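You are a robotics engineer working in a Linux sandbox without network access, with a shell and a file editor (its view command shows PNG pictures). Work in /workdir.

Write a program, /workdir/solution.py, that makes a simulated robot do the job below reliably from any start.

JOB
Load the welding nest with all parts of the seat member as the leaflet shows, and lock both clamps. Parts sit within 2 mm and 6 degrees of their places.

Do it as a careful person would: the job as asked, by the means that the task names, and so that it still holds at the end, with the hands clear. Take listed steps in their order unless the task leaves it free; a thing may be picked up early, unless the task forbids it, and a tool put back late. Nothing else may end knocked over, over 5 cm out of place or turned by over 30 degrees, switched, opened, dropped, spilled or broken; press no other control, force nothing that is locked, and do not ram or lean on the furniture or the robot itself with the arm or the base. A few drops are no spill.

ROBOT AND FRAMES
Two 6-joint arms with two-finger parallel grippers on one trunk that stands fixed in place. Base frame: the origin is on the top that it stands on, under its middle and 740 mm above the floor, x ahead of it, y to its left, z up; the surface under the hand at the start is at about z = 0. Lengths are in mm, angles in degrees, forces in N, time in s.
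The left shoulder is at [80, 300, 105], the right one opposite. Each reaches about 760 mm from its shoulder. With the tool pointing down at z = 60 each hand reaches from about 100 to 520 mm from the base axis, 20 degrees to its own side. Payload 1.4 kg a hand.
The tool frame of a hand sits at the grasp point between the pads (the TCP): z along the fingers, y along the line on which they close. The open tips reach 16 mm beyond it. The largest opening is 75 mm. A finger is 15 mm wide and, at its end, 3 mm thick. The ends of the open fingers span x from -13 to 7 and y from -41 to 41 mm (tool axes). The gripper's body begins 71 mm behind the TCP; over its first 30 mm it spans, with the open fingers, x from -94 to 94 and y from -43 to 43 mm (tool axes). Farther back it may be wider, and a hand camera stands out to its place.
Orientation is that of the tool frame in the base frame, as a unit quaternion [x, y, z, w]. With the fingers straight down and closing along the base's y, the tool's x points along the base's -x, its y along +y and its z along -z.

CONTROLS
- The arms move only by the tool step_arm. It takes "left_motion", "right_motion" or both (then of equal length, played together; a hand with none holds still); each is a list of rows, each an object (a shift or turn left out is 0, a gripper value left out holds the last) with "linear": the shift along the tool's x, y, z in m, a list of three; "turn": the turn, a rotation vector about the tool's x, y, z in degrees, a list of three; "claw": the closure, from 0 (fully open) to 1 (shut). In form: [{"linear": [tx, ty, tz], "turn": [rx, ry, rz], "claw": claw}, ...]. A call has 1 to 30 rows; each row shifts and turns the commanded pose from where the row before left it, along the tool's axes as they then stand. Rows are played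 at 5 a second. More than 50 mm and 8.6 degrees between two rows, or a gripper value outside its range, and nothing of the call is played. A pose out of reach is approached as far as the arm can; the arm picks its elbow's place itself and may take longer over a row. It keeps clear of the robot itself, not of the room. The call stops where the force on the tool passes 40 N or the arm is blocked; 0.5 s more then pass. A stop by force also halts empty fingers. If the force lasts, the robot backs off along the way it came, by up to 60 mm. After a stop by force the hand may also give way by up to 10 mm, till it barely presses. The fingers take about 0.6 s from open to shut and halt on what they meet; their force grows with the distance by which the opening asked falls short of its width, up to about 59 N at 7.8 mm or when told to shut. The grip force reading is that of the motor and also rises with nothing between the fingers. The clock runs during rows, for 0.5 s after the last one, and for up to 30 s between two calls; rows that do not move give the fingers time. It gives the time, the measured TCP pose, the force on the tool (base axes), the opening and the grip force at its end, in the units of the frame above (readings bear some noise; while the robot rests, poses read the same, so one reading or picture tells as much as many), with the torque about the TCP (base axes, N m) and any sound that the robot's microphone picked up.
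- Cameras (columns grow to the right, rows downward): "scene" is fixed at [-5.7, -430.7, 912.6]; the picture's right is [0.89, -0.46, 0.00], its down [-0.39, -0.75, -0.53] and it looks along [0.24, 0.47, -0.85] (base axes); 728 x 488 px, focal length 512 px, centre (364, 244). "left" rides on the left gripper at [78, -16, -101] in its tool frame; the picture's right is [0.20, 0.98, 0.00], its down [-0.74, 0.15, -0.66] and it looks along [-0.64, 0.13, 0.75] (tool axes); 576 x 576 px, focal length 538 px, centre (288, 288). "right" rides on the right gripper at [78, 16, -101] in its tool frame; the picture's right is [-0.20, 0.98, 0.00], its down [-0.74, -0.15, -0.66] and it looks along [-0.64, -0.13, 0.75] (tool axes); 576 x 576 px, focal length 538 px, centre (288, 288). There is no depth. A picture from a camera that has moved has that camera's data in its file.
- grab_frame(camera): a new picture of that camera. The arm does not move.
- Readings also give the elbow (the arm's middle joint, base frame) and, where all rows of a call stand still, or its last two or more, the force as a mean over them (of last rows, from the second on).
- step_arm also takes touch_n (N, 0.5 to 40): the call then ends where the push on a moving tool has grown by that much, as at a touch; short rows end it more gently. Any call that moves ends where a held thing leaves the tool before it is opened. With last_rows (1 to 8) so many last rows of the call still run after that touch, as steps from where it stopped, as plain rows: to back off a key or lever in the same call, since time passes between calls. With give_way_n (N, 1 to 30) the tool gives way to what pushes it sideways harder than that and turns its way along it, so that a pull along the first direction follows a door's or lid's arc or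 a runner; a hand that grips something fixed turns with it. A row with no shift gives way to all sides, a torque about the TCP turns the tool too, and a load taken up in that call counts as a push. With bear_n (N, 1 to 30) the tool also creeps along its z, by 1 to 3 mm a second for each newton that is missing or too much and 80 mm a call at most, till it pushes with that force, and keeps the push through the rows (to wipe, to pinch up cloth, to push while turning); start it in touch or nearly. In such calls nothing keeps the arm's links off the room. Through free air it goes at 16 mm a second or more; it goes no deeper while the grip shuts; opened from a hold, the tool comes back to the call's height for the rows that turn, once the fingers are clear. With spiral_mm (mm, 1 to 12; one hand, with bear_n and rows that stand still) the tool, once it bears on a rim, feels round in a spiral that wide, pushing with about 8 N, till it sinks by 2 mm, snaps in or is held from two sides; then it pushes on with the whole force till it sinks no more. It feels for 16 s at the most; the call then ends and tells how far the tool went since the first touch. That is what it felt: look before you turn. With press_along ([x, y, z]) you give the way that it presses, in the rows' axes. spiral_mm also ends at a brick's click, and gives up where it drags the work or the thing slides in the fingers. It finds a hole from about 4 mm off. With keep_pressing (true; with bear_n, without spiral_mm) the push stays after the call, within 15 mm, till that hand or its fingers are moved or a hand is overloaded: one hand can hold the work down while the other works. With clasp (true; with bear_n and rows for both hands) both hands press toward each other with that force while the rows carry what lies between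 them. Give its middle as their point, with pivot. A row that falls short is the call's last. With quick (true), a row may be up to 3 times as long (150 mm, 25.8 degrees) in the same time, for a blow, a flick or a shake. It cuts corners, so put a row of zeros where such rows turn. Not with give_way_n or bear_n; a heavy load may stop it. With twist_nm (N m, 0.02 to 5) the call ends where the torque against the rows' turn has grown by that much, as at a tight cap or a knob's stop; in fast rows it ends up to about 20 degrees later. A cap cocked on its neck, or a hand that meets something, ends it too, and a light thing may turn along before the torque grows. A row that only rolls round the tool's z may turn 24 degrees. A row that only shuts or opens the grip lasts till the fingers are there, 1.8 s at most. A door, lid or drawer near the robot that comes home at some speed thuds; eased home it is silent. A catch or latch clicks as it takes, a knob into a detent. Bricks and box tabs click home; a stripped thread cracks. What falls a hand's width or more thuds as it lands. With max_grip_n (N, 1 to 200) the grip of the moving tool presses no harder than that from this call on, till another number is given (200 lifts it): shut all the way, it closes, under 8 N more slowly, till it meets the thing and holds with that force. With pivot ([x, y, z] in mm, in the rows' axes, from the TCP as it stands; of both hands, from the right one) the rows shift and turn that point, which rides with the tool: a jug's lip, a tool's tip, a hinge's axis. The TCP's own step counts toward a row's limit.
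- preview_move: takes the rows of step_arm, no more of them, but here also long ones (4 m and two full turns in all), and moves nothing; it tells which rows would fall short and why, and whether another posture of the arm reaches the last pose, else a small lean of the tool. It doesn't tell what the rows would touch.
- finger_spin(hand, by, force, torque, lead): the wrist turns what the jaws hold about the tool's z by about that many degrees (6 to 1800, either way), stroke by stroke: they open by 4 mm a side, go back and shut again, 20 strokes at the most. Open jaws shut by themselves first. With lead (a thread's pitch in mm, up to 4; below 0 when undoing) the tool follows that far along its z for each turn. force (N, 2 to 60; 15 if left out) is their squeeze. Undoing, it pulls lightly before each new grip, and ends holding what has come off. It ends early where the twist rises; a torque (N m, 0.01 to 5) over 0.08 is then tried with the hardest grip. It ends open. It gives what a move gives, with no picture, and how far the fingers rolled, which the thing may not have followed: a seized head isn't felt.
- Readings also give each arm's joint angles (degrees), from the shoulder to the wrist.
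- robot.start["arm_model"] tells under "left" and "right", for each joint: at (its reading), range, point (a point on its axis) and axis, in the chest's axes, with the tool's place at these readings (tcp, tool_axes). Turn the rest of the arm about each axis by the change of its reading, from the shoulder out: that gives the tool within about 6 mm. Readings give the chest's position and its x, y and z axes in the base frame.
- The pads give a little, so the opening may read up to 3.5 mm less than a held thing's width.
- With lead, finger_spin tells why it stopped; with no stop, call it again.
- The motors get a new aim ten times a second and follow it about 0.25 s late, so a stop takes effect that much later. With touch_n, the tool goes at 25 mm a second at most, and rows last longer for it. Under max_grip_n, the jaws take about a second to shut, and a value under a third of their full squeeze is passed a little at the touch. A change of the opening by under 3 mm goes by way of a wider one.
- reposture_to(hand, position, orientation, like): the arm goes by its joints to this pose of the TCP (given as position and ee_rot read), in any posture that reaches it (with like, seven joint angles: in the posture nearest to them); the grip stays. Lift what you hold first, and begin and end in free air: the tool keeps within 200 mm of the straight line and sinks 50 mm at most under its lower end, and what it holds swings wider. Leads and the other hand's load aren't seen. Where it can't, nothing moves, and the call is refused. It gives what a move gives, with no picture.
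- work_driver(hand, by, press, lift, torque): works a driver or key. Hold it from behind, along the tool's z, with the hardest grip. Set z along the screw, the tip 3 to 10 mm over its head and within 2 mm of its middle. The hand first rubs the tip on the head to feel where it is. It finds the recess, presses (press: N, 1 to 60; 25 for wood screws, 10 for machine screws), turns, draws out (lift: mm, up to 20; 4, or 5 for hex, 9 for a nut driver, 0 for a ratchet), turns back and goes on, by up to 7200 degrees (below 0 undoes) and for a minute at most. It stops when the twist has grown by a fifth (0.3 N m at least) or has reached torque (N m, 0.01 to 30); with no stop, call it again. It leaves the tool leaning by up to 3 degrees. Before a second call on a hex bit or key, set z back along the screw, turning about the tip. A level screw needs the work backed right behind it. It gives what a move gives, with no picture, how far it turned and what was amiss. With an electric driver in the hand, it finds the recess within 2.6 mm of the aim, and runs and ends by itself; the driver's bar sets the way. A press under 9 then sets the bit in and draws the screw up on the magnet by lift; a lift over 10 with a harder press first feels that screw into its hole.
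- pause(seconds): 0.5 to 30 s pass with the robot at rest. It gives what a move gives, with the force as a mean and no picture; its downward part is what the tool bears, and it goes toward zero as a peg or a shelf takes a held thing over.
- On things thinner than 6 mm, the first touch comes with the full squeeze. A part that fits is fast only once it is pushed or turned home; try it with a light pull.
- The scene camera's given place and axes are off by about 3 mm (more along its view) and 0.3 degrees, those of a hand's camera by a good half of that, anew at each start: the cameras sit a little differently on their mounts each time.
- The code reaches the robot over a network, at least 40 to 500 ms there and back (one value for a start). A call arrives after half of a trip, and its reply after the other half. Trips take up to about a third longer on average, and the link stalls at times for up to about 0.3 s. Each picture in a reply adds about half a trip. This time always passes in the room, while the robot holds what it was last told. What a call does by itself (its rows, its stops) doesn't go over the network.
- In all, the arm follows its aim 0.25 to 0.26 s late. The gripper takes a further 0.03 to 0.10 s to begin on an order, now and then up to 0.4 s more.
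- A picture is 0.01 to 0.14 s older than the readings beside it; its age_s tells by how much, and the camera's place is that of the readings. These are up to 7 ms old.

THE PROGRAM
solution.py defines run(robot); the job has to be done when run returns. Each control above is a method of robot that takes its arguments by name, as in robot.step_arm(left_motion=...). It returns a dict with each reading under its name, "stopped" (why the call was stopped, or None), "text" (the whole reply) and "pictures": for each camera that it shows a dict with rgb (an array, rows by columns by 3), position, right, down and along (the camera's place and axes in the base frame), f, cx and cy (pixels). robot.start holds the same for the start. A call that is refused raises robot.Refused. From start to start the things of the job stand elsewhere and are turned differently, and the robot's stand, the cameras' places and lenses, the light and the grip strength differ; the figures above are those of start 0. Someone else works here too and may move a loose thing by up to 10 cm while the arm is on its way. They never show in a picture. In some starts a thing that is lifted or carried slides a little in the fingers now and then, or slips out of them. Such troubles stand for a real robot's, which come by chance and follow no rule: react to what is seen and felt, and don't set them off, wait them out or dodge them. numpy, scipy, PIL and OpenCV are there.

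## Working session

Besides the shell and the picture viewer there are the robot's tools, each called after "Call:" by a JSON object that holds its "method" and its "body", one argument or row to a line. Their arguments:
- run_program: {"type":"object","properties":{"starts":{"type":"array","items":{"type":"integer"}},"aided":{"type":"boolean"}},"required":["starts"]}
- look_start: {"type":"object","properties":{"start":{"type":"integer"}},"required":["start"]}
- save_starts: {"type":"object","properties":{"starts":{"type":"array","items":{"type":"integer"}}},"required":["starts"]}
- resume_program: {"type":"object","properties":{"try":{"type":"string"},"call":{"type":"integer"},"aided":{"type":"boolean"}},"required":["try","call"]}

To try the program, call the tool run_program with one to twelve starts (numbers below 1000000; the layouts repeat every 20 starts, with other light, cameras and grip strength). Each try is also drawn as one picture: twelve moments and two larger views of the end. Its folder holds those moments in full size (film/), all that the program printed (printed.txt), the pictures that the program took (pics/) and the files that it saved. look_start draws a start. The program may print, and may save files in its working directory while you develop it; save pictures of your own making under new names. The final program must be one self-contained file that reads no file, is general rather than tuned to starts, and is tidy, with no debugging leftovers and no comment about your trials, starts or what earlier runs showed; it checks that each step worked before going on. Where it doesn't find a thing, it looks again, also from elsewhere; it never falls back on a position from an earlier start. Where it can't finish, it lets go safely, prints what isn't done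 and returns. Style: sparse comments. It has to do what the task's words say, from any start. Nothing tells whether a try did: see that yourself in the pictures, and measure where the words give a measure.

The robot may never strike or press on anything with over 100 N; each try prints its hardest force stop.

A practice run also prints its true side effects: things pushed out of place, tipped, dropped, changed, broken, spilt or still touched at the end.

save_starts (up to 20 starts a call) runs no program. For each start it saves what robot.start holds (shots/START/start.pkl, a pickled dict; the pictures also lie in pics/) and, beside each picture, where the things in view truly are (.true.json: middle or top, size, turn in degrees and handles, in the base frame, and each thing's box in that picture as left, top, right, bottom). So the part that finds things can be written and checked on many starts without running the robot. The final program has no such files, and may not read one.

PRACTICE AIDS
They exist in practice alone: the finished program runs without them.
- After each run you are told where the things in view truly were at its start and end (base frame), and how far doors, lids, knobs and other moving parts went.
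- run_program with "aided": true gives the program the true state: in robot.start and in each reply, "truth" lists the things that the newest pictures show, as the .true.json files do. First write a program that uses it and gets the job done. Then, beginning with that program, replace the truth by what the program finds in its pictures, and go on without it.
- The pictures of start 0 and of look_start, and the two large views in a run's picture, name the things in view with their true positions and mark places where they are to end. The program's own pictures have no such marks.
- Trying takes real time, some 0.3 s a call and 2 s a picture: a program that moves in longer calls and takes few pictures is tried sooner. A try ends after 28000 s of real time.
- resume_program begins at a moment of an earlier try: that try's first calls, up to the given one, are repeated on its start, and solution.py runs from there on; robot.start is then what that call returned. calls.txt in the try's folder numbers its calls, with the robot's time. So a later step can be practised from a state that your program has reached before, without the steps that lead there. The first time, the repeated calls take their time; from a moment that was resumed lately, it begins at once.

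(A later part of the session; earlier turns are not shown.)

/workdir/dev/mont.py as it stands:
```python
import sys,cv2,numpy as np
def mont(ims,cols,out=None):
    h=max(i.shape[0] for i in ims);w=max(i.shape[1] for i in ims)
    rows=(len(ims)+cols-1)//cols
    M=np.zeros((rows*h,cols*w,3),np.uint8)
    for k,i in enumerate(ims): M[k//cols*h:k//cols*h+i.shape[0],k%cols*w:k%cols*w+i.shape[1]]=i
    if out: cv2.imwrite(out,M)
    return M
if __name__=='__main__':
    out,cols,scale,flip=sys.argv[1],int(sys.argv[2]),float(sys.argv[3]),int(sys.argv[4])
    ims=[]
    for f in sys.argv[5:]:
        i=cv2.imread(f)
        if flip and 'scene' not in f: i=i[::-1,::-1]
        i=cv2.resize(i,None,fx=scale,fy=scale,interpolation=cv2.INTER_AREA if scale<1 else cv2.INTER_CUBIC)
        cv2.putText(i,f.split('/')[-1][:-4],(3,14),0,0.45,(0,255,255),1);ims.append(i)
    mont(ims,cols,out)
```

Call:
{"method": "run_program", "body": {
  "starts": [2000,2141,2282,2423,2564,2705,2846,2987,3128,3269]
}}

```text
start 2000: the program ran to its end; ended at 1172 s after 626 calls; force stops 0; side effects: none; picture: runs/037_start2000/film.png
truly, at the start (base frame, mm): narrow channel middle [132.0, 75.0, 9.0], turned -68.0 degrees; short stiffener middle [441.0, 422.0, 16.0], turned -177.0 degrees; flanged pressing middle [260.0, 389.0, 18.0], turned -70.0 degrees; seat bracket middle [503.0, 207.0, 15.0], turned 16.0 degrees; crush tube middle [314.0, -233.0, 16.0], turned -23.0 degrees; seat bracket middle [230.0, -145.0, 15.0], turned 81.0 degrees; yellow weld nut middle [199.0, -319.0, 5.0], turned 26.0 degrees; yellow weld nut middle [306.0, -106.0, 5.0], turned 12.0 degrees; yellow weld nut middle [506.0, 52.0, 5.0], turned -76.0 degrees; yellow weld nut middle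 [60.0, -113.0, 5.0], turned 172.0 degrees; red nest clamp middle [417.0, 154.0, 106.0], turned to 98.0 degrees (shut -3.0, open 98.0); orange nest clamp middle [417.0, 46.0, 106.0], turned to 98.0 degrees (shut -3.0, open 98.0); leaflet middle [696.0, 137.0, 133.0], turned -89.0 degrees
truly, at the end (base frame, mm): flanged pressing middle [315.0, 100.0, 48.0], turned -90.0 degrees; seat bracket middle [315.0, 158.0, 82.0], turned 90.0 degrees; yellow weld nut middle [315.0, 128.0, 74.0], turned -180.0 degrees; yellow weld nut middle [315.0, 180.0, 74.0], turned 59.0 degrees
truly, parts that move: red nest clamp turns from -3 (shut) to 98 (open) degrees: 98 at the start, -0.2 to 98 on the way, -0.2 at the end; orange nest clamp turns from -3 (shut) to 98 (open) degrees: 98 at the start, -0.2 to 98 on the way, -0.2 at the end
All parts are loaded and both clamps are locked.

start 2141: the program ran to its end; ended at 1158 s after 627 calls; force stops 0; side effects: none; picture: runs/037_start2141/film.png
truly, at the start (base frame, mm): narrow channel middle [157.0, 126.0, 9.0], turned -106.0 degrees; short stiffener middle [487.0, 292.0, 16.0], turned 59.0 degrees; flanged pressing middle [339.0, 395.0, 18.0], turned -119.0 degrees; crush tube middle [330.0, -363.0, 16.0], turned -161.0 degrees; seat bracket middle [175.0, -139.0, 15.0], turned -16.0 degrees; crush tube middle [300.0, -158.0, 16.0], turned 85.0 degrees; seat bracket middle [184.0, -226.0, 15.0], turned 167.0 degrees; yellow weld nut middle [434.0, -174.0, 5.0], turned -119.0 degrees; yellow weld nut middle [442.0, -373.0, 5.0], turned 114.0 degrees; yellow weld nut middle [480.0, 10.0, 5.0], turned -149.0 degrees; yellow weld nut middle [471.0, -307.0, 5.0], turned -153.0 degrees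; red nest clamp middle [417.0, 104.0, 106.0], turned to 98.0 degrees (shut -3.0, open 98.0); orange nest clamp middle [417.0, -4.0, 106.0], turned to 98.0 degrees (shut -3.0, open 98.0); leaflet middle [720.0, 123.0, 133.0], turned -95.0 degrees
truly, at the end (base frame, mm): narrow channel middle [315.0, 50.0, 39.0], turned -90.0 degrees; flanged pressing middle [315.0, 50.0, 48.0], turned 90.0 degrees; seat bracket middle [315.0, -8.0, 82.0], turned -90.0 degrees; seat bracket middle [315.0, 108.0, 82.0], turned 90.0 degrees; yellow weld nut middle [315.0, -30.0, 74.0], turned -120.0 degrees; yellow weld nut middle [315.0, 22.0, 74.0], turned 180.0 degrees; yellow weld nut middle [315.0, 78.0, 74.0], turned 120.0 degrees; yellow weld nut middle [315.0, 130.0, 74.0], turned -59.0 degrees
truly, parts that move: red nest clamp turns from -3 (shut) to 98 (open) degrees: 98 at the start, -0.2 to 98 on the way, -0.2 at the end; orange nest clamp turns from -3 (shut) to 98 (open) degrees: 98 at the start, -0.2 to 98 on the way, -0.2 at the end
Trying again: the crush tube is not where it was.
Trying again: the flanged pressing lies awkwardly in the fingers.
All parts are loaded and both clamps are locked.

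start 2282: the program ran to its end; ended at 923 s after 537 calls; force stops 0; side effects: none; picture: runs/037_start2282/film.png
truly, at the start (base frame, mm): narrow channel middle [153.0, 464.0, 9.0], turned 166.0 degrees; short stiffener middle [501.0, 517.0, 16.0], turned -34.0 degrees; flanged pressing middle [360.0, 501.0, 18.0], turned -77.0 degrees; crush tube middle [514.0, -183.0, 16.0], turned -34.0 degrees; seat bracket middle [406.0, -63.0, 15.0], turned -77.0 degrees; crush tube middle [140.0, -173.0, 16.0], turned 111.0 degrees; seat bracket middle [177.0, -75.0, 15.0], turned 3.0 degrees; yellow weld nut middle [341.0, -48.0, 5.0], turned 106.0 degrees; yellow weld nut middle [257.0, -122.0, 5.0], turned 177.0 degrees; yellow weld nut middle [261.0, -173.0, 5.0], turned 128.0 degrees; yellow weld nut middle [167.0, 203.0, 5.0], turned 57.0 degrees; red nest clamp middle [417.0, 254.0, 107.0], turned to 97.6 degrees (shut -3.0, open 98.0); orange nest clamp middle [417.0, 146.0, 106.0], turned to 98.0 degrees (shut -3.0, open 98.0); leaflet middle [705.0, 294.0, 133.0], turned -91.0 degrees
truly, at the end (base frame, mm): narrow channel middle [315.0, 200.0, 39.0], turned -90.0 degrees; flanged pressing middle [315.0, 200.0, 48.0], turned 90.0 degrees; seat bracket middle [315.0, 142.0, 82.0], turned -90.0 degrees; seat bracket middle [315.0, 258.0, 82.0], turned 90.0 degrees; yellow weld nut middle [315.0, 280.0, 74.0], turned -60.0 degrees; yellow weld nut middle [315.0, 120.0, 74.0], turned 180.0 degrees; yellow weld nut middle [315.0, 228.0, 74.0], turned 180.0 degrees; yellow weld nut middle [315.0, 172.0, 74.0], turned -61.0 degrees
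truly, parts that move: red nest clamp turns from -3 (shut) to 98 (open) degrees: 97.6 at the start, -0.2 to 97.8 on the way, -0.2 at the end; orange nest clamp turns from -3 (shut) to 98 (open) degrees: 98 at the start, -0.2 to 98 on the way, -0.2 at the end
Trying again: the crush tube is not where it was.
All parts are loaded and both clamps are locked.

start 2423: the program ran to its end; ended at 1323 s after 663 calls; force stops 0; side effects: none; picture: runs/037_start2423/film.png
truly, at the start (base frame, mm): narrow channel middle [119.0, 505.0, 9.0], turned 138.0 degrees; short stiffener middle [523.0, 389.0, 16.0], turned -62.0 degrees; flanged pressing middle [426.0, 583.0, 18.0], turned -88.0 degrees; crush tube middle [202.0, 234.0, 16.0], turned 44.0 degrees; seat bracket middle [214.0, -10.0, 15.0], turned 92.0 degrees; crush tube middle [449.0, 305.0, 16.0], turned 179.0 degrees; seat bracket middle [218.0, -126.0, 15.0], turned 75.0 degrees; yellow weld nut middle [558.0, 154.0, 5.0], turned -177.0 degrees; yellow weld nut middle [305.0, 16.0, 5.0], turned 4.0 degrees; yellow weld nut middle [464.0, -132.0, 5.0], turned -53.0 degrees; yellow weld nut middle [406.0, 57.0, 5.0], turned -39.0 degrees; orange nest clamp middle [417.0, 246.0, 106.0], turned to 98.0 degrees (shut -3.0, open 98.0); red nest clamp middle [417.0, 354.0, 106.0], turned to 98.0 degrees (shut -3.0, open 98.0); leaflet middle [688.0, 389.0, 133.0], turned -91.0 degrees
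truly, at the end (base frame, mm): narrow channel middle [315.0, 300.0, 39.0], turned -90.0 degrees; flanged pressing middle [315.0, 300.0, 48.0], turned 90.0 degrees; seat bracket middle [315.0, 242.0, 82.0], turned -90.0 degrees; seat bracket middle [315.0, 358.0, 82.0], turned 90.0 degrees; yellow weld nut middle [315.0, 272.0, 74.0], turned -120.0 degrees; yellow weld nut middle [315.0, 220.0, 74.0], turned -60.0 degrees; yellow weld nut middle [315.0, 328.0, 74.0], turned 0.0 degrees; yellow weld nut middle [315.0, 380.0, 74.0], turned 0.0 degrees
truly, parts that move: orange nest clamp turns from -3 (shut) to 98 (open) degrees: 98 at the start, -0.2 to 98 on the way, -0.2 at the end; red nest clamp turns from -3 (shut) to 98 (open) degrees: 98 at the start, -0.2 to 98 on the way, -0.2 at the end
Trying again: stopped in row 10 (left hand): the held thing left the tool; the commanded pose is now the measured one.
Trying again: stopped in row 9 (left hand): the held thing left the tool; the commanded pose is now the measured one.
All parts are loaded and both clamps are locked.

start 2564: the program ran to its end; ended at 975 s after 540 calls; force stops 0; side effects: none; picture: runs/037_start2564/film.png
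truly, at the start (base frame, mm): narrow channel middle [101.0, 558.0, 9.0], turned -118.0 degrees; short stiffener middle [502.0, 430.0, 16.0], turned 37.0 degrees; flanged pressing middle [354.0, 659.0, 18.0], turned -96.0 degrees; crush tube middle [415.0, 109.0, 16.0], turned 109.0 degrees; seat bracket middle [332.0, 19.0, 15.0], turned -68.0 degrees; crush tube middle [309.0, 110.0, 16.0], turned -50.0 degrees; seat bracket middle [56.0, 112.0, 15.0], turned -41.0 degrees; yellow weld nut middle [166.0, 266.0, 5.0], turned -58.0 degrees; yellow weld nut middle [168.0, 171.0, 5.0], turned -15.0 degrees; yellow weld nut middle [463.0, 261.0, 5.0], turned -64.0 degrees; yellow weld nut middle [431.0, -112.0, 5.0], turned -47.0 degrees; orange nest clamp middle [417.0, 246.0, 107.0], turned to 97.3 degrees (shut -3.0, open 98.0); red nest clamp middle [417.0, 354.0, 106.0], turned to 98.0 degrees (shut -3.0, open 98.0); leaflet middle [716.0, 309.0, 133.0], turned -90.0 degrees
truly, at the end (base frame, mm): narrow channel middle [315.0, 300.0, 39.0], turned -90.0 degrees; flanged pressing middle [315.0, 300.0, 48.0], turned 90.0 degrees; seat bracket middle [315.0, 242.0, 82.0], turned -90.0 degrees; seat bracket middle [315.0, 358.0, 82.0], turned 90.0 degrees; yellow weld nut middle [315.0, 272.0, 74.0], turned 120.0 degrees; yellow weld nut middle [315.0, 328.0, 74.0], turned -59.0 degrees; yellow weld nut middle [315.0, 380.0, 74.0], turned 60.0 degrees; red nest clamp middle [369.0, 354.0, 121.0], turned to -0.2 degrees (shut -3.0, open 98.0); long copper arm middle [185.0, -878.0, 20.0], turned -90.0 degrees
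truly, parts that move: orange nest clamp turns from -3 (shut) to 98 (open) degrees: 97.3 at the start, -0.2 to 97.5 on the way, -0.2 at the end; red nest clamp turns from -3 (shut) to 98 (open) degrees: 98 at the start, -0.2 to 98 on the way, -0.2 at the end
Trying again: the crush tube is not where it was.
All parts are loaded and both clamps are locked.

start 2705: the program ran to its end; ended at 1052 s after 519 calls; force stops 0; side effects: none; picture: runs/037_start2705/film.png
truly, at the start (base frame, mm): narrow channel middle [66.0, 594.0, 9.0], turned 103.0 degrees; short stiffener middle [173.0, 544.0, 16.0], turned -59.0 degrees; flanged pressing middle [445.0, 565.0, 18.0], turned -105.0 degrees; crush tube middle [539.0, 293.0, 16.0], turned -169.0 degrees; seat bracket middle [174.0, 175.0, 15.0], turned -166.0 degrees; crush tube middle [437.0, 140.0, 16.0], turned 129.0 degrees; yellow weld nut middle [382.0, 104.0, 5.0], turned -167.0 degrees; yellow weld nut middle [389.0, -3.0, 5.0], turned 125.0 degrees; yellow weld nut middle [248.0, 82.0, 5.0], turned -175.0 degrees; yellow weld nut middle [499.0, 350.0, 5.0], turned 36.0 degrees; orange nest clamp middle [416.0, 246.0, 109.0], turned to 92.3 degrees (shut -3.0, open 98.0); red nest clamp middle [417.0, 354.0, 106.0], turned to 98.0 degrees (shut -3.0, open 98.0); leaflet middle [708.0, 313.0, 133.0], turned -85.0 degrees
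truly, at the end (base frame, mm): narrow channel middle [315.0, 300.0, 39.0], turned 90.0 degrees; flanged pressing middle [315.0, 300.0, 48.0], turned 90.0 degrees; seat bracket middle [315.0, 358.0, 82.0], turned 90.0 degrees; seat bracket middle [315.0, 242.0, 82.0], turned -90.0 degrees; yellow weld nut middle [315.0, 272.0, 74.0], turned 180.0 degrees; yellow weld nut middle [315.0, 220.0, 74.0], turned 60.0 degrees; yellow weld nut middle [315.0, 380.0, 74.0], turned -120.0 degrees; yellow weld nut middle [315.0, 328.0, 74.0], turned -180.0 degrees; red nest clamp middle [369.0, 354.0, 121.0], turned to -0.2 degrees (shut -3.0, open 98.0)
truly, parts that move: orange nest clamp turns from -3 (shut) to 98 (open) degrees: 92.3 at the start, -0.2 to 93.1 on the way, -0.2 at the end; red nest clamp turns from -3 (shut) to 98 (open) degrees: 98 at the start, -0.2 to 98 on the way, -0.2 at the end
All parts are loaded and both clamps are locked.

start 2846: the program ran to its end; ended at 1154 s after 619 calls; force stops 0; side effects: none; picture: runs/037_start2846/film.png
truly, at the start (base frame, mm): narrow channel middle [168.0, 532.0, 9.0], turned -8.0 degrees; short stiffener middle [539.0, 410.0, 16.0], turned -74.0 degrees; flanged pressing middle [392.0, 519.0, 18.0], turned 66.0 degrees; crush tube middle [177.0, 242.0, 16.0], turned -97.0 degrees; seat bracket middle [220.0, -96.0, 15.0], turned -178.0 degrees; crush tube middle [444.0, 5.0, 16.0], turned 114.0 degrees; seat bracket middle [143.0, -187.0, 15.0], turned 73.0 degrees; yellow weld nut middle [216.0, 67.0, 5.0], turned -178.0 degrees; yellow weld nut middle [293.0, -184.0, 5.0], turned 2.0 degrees; yellow weld nut middle [472.0, 184.0, 5.0], turned 146.0 degrees; yellow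 weld nut middle [324.0, 19.0, 5.0], turned -92.0 degrees; red nest clamp middle [417.0, 254.0, 106.0], turned to 98.0 degrees (shut -3.0, open 98.0); orange nest clamp middle [417.0, 146.0, 106.0], turned to 98.0 degrees (shut -3.0, open 98.0)
truly, at the end (base frame, mm): narrow channel middle [315.0, 200.0, 39.0], turned -90.0 degrees; flanged pressing middle [315.0, 200.0, 48.0], turned -90.0 degrees; seat bracket middle [315.0, 142.0, 82.0], turned -90.0 degrees; seat bracket middle [315.0, 258.0, 82.0], turned 90.0 degrees; yellow weld nut middle [315.0, 172.0, 74.0], turned -121.0 degrees; yellow weld nut middle [315.0, 120.0, 74.0], turned 1.0 degrees; yellow weld nut middle [315.0, 228.0, 74.0], turned -121.0 degrees; yellow weld nut middle [315.0, 280.0, 74.0], turned -59.0 degrees
truly, parts that move: red nest clamp turns from -3 (shut) to 98 (open) degrees: 98 at the start, -0.2 to 98 on the way, -0.2 at the end; orange nest clamp turns from -3 (shut) to 98 (open) degrees: 98 at the start, -0.2 to 98 on the way, -0.2 at the end
Trying again: the way to the yellow weld nut is blocked.
Trying again: the way to the yellow weld nut is blocked.
All parts are loaded and both clamps are locked.

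start 2987: the program ran to its end; ended at 1107 s after 586 calls; force stops 0; side effects: none; picture: runs/037_start2987/film.png
truly, at the start (base frame, mm): narrow channel middle [177.0, 18.0, 9.0], turned -88.0 degrees; short stiffener middle [455.0, 85.0, 16.0], turned -4.0 degrees; flanged pressing middle [358.0, 216.0, 18.0], turned 161.0 degrees; crush tube middle [455.0, -149.0, 16.0], turned 118.0 degrees; seat bracket middle [187.0, -199.0, 15.0], turned 69.0 degrees; crush tube middle [540.0, -225.0, 16.0], turned -79.0 degrees; seat bracket middle [354.0, -423.0, 15.0], turned -171.0 degrees; yellow weld nut middle [512.0, -383.0, 5.0], turned 39.0 degrees; yellow weld nut middle [84.0, -596.0, 5.0], turned 6.0 degrees; yellow weld nut middle [258.0, -373.0, 5.0], turned 68.0 degrees; yellow weld nut middle [212.0, -411.0, 5.0], turned -115.0 degrees; orange nest clamp middle [417.0, -254.0, 106.0], turned to 98.0 degrees (shut -3.0, open 98.0); red nest clamp middle [417.0, -146.0, 106.0], turned to 98.0 degrees (shut -3.0, open 98.0); notebook middle [730.0, 350.0, 7.0], turned -98.0 degrees; leaflet middle [700.0, -252.0, 133.0], turned -86.0 degrees
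truly, at the end (base frame, mm): narrow channel middle [315.0, -200.0, 39.0], turned -90.0 degrees; flanged pressing middle [315.0, -200.0, 48.0], turned 90.0 degrees; seat bracket middle [315.0, -142.0, 82.0], turned 90.0 degrees; seat bracket middle [315.0, -258.0, 82.0], turned -90.0 degrees; yellow weld nut middle [315.0, -172.0, 74.0], turned -60.0 degrees
truly, parts that move: orange nest clamp turns from -3 (shut) to 98 (open) degrees: 98 at the start, -0.2 to 98 on the way, -0.2 at the end; red nest clamp turns from -3 (shut) to 98 (open) degrees: 98 at the start, -0.2 to 98 on the way, -0.2 at the end
All parts are loaded and both clamps are locked.

start 3128: the simulator could not run this start; take another

start 3269: the program ran to its end; ended at 960 s after 566 calls; force stops 0; side effects: none; picture: runs/037_start3269/film.png
truly, at the start (base frame, mm): narrow channel middle [183.0, 473.0, 9.0], turned -79.0 degrees; short stiffener middle [652.0, 426.0, 16.0], turned 156.0 degrees; flanged pressing middle [364.0, 489.0, 18.0], turned -93.0 degrees; crush tube middle [525.0, 95.0, 16.0], turned -152.0 degrees; seat bracket middle [155.0, 105.0, 15.0], turned -77.0 degrees; crush tube middle [301.0, -16.0, 16.0], turned -66.0 degrees; seat bracket middle [469.0, -127.0, 15.0], turned -67.0 degrees; yellow weld nut middle [381.0, -113.0, 5.0], turned -150.0 degrees; yellow weld nut middle [301.0, -311.0, 5.0], turned -92.0 degrees; yellow weld nut middle [396.0, -12.0, 5.0], turned 109.0 degrees; yellow weld nut middle [95.0, -6.0, 5.0], turned 9.0 degrees; red nest clamp middle [417.0, 254.0, 106.0], turned to 98.0 degrees (shut -3.0, open 98.0); orange nest clamp middle [417.0, 146.0, 106.0], turned to 98.0 degrees (shut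 -3.0, open 98.0)
truly, at the end (base frame, mm): narrow channel middle [315.0, 200.0, 39.0], turned 90.0 degrees; flanged pressing middle [315.0, 200.0, 48.0], turned -90.0 degrees; seat bracket middle [315.0, 142.0, 82.0], turned -90.0 degrees; seat bracket middle [315.0, 258.0, 82.0], turned 90.0 degrees; yellow weld nut middle [315.0, 120.0, 74.0], turned -180.0 degrees; yellow weld nut middle [315.0, 228.0, 74.0], turned 1.0 degrees; yellow weld nut middle [315.0, 280.0, 74.0], turned 120.0 degrees; yellow weld nut middle [315.0, 172.0, 74.0], turned -121.0 degrees
truly, parts that move: red nest clamp turns from -3 (shut) to 98 (open) degrees: 98 at the start, -0.2 to 98 on the way, -0.2 at the end; orange nest clamp turns from -3 (shut) to 98 (open) degrees: 98 at the start, -0.2 to 98 on the way, -0.2 at the end
Trying again: the crush tube is not where it was.
All parts are loaded and both clamps are locked.
```

```bash
cd /workdir; ls runs | grep 037; ls runs/037_start3128 2>/dev/null | head; ls runs/037_start2000 runs/037_start2000/film; cat dev/pm.py
```

```text
037_start2000
037_start2141
037_start2282
037_start2423
037_start2564
037_start2705
037_start2846
037_start2987
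037_start3269
runs/037_start2000:
calls.txt
film
film.png
pics
printed.txt
solution.py

runs/037_start2000/film:
00_0s.png
01_45s.png
02_123s.png
03_184s.png
04_310s.png
05_434s.png
06_541s.png
07_623s.png
08_755s.png
09_858s.png
10_1104s.png
11_1172s.png
"""pm.py cols size run_start lo-hi [cam]; montage of the raw pictures"""
import sys,glob,cv2
from mont import mont
cols,size=int(sys.argv[1]),int(sys.argv[2]);r,s=sys.argv[3].split('_');lo,hi=map(int,sys.argv[4].split('-'));ims=[]
for f in sorted(glob.glob(f'/workdir/runs/{int(r):03d}_start{s}/pics/*.png'),key=lambda f:int(f.split('/')[-1].split('_')[0])):
    b=f.split('/')[-1];n=int(b.split('_')[0])
    if lo<=n<=hi and (len(sys.argv)<6 or sys.argv[5] in b):
        im=cv2.imread(f);k=size/im.shape[1];im=cv2.resize(im,None,fx=k,fy=k,interpolation=cv2.INTER_AREA)
        cv2.putText(im,b[:-4],(3,14),0,0.5,(0,255,255),1);ims.append(im)
mont(ims,cols,'/workdir/tmp/m.png')
```

View /workdir/runs/037_start2000/film.png

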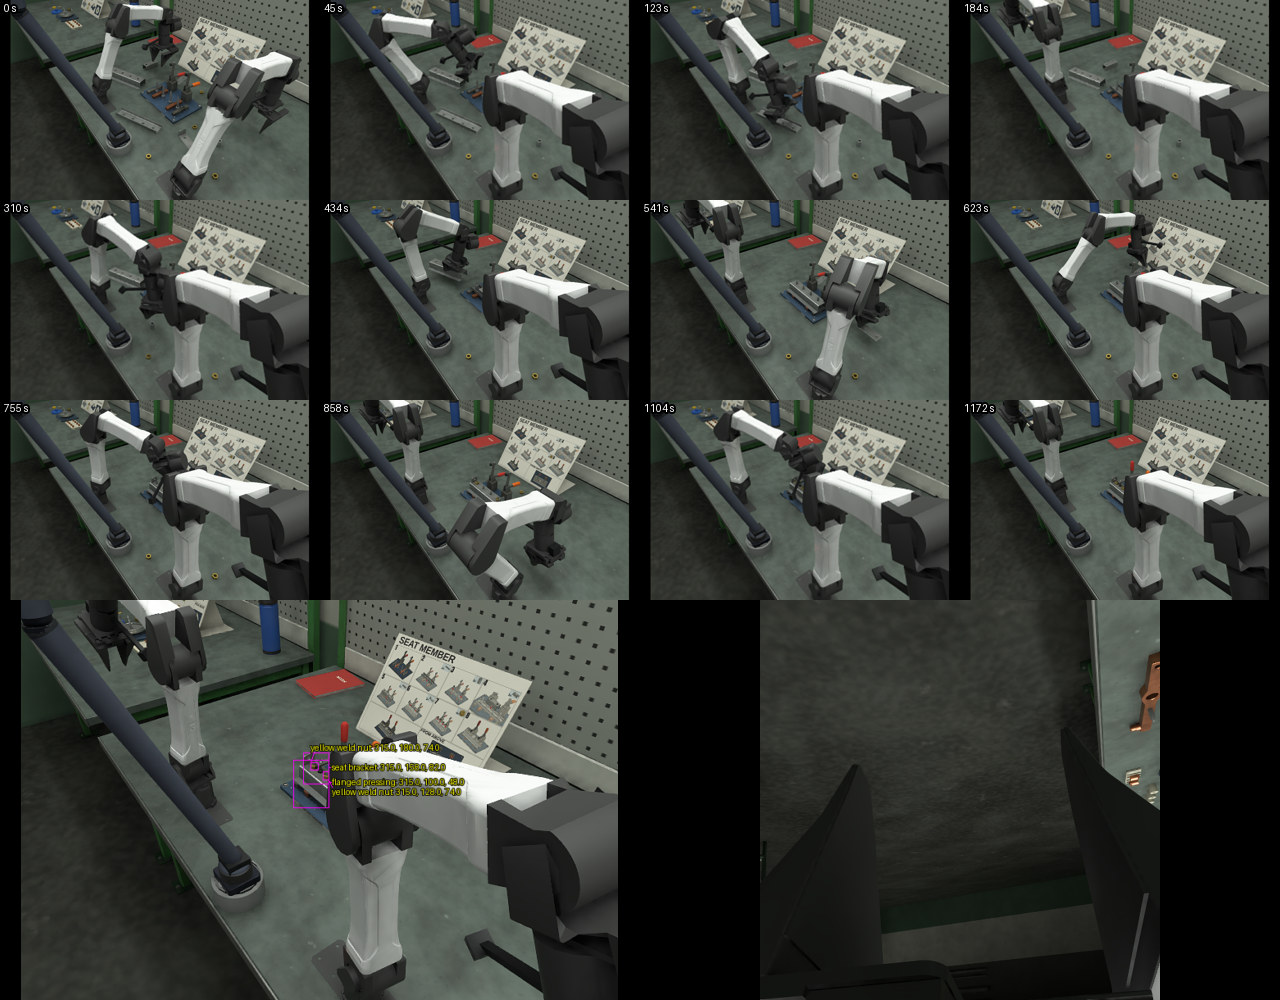

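```bash
cd /workdir && cat > dev/ends.py <<'E'
"""ends.py run starts...; last hand pictures of each try"""
import sys,glob,cv2
from mont import mont
ims=[]
for s in sys.argv[2:]:
    fs=sorted(glob.glob(f'/workdir/runs/{int(sys.argv[1]):03d}_start{s}/pics/*.png'),key=lambda f:int(f.split('/')[-1].split('_')[0]))
    fs=[f for f in fs if 'scene' not in f]
    for f in fs[-1:]:
        im=cv2.imread(f);cv2.putText(im,s+' '+f.split('/')[-1][:-4],(3,14),0,0.5,(0,255,255),1);ims.append(im)
mont(ims,min(3,len(ims)),'/workdir/tmp/m.png')
E
cd dev && python3 ends.py 37 2000 2564 2987
```

```text
(no output)
```

View /workdir/tmp/m.png

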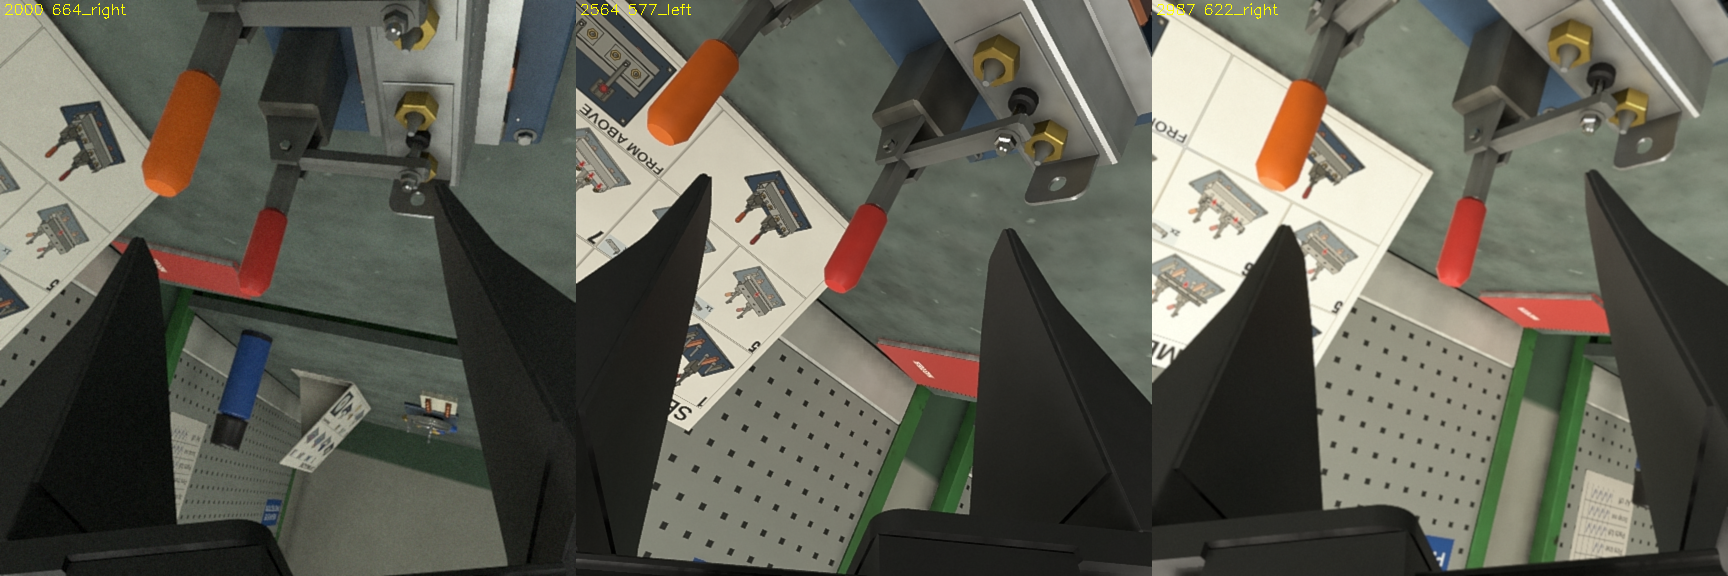

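```bash
cd /workdir && cat > dev/ends.py <<'E'
"""ends.py run starts...; the late hand picture of each try that shows the most nuts"""
import sys,glob,cv2,numpy as np
from mont import mont
ims=[]
for s in sys.argv[2:]:
    fs=sorted(glob.glob(f'/workdir/runs/{int(sys.argv[1]):03d}_start{s}/pics/*.png'),key=lambda f:int(f.split('/')[-1].split('_')[0]))
    fs=[f for f in fs if 'scene' not in f][-16:];best=None
    for i,f in enumerate(fs):
        im=cv2.imread(f);h=cv2.cvtColor(cv2.GaussianBlur(im,(5,5),0),cv2.COLOR_BGR2HSV)
        m=((h[...,0]>19)&(h[...,0]<32)&(h[...,1]>130)&(h[...,2]>60)).astype(np.uint8)
        m=cv2.dilate(cv2.erode(m,np.ones((3,3))),np.ones((11,11)))
        n,_,st,_=cv2.connectedComponentsWithStats(m);k=min(4,int((st[1:,4]>500).sum()))
        if best is None or k>=best[0]: best=(k,f,im)
    k,f,im=best;cv2.putText(im,s+' '+f.split('/')[-1][:-4],(3,570),0,0.6,(0,255,255),1);ims.append(im)
mont(ims,min(3,len(ims)),'/workdir/tmp/m.png')
E
cd dev && python3 ends.py 37 2000 2564 2987
```

```text
(no output)
```

View /workdir/tmp/m.png

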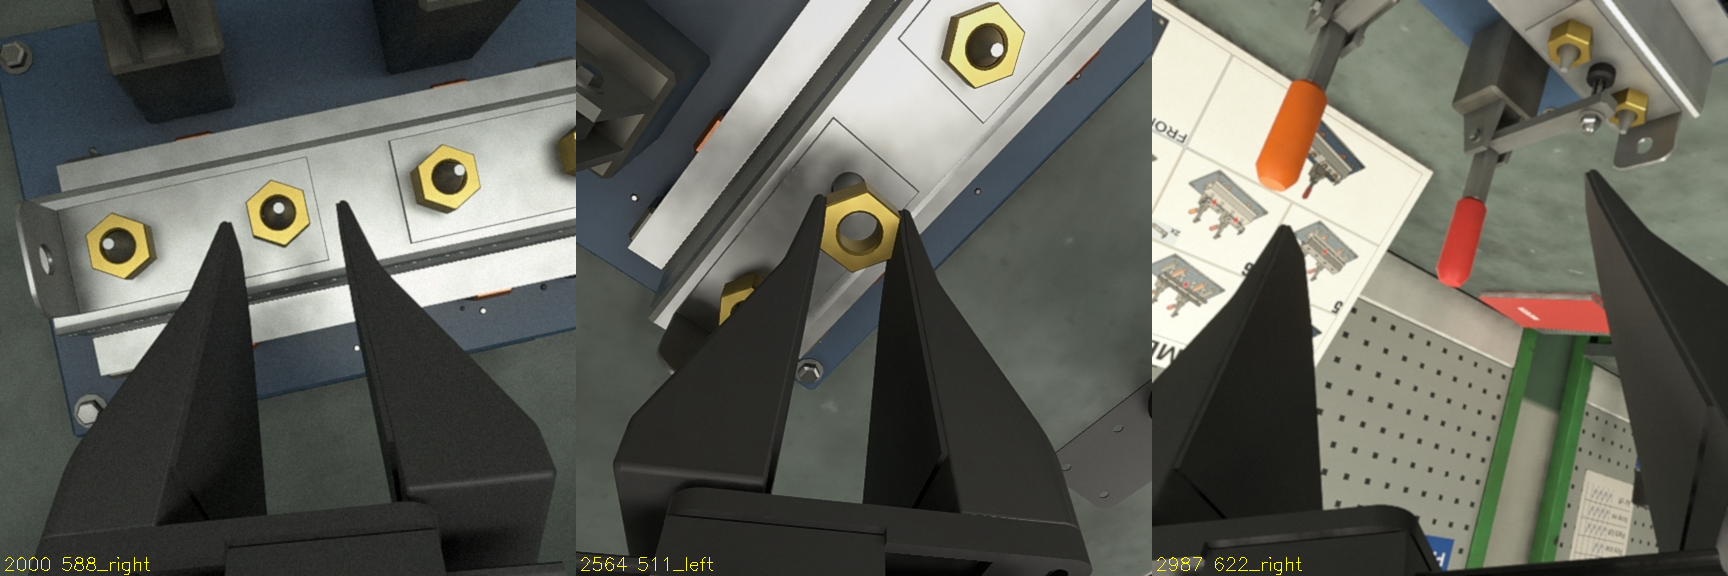

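```bash
cd /workdir/dev && python3 pm.py 4 400 37_2987 540-622 right
```

```text
(no output)
```

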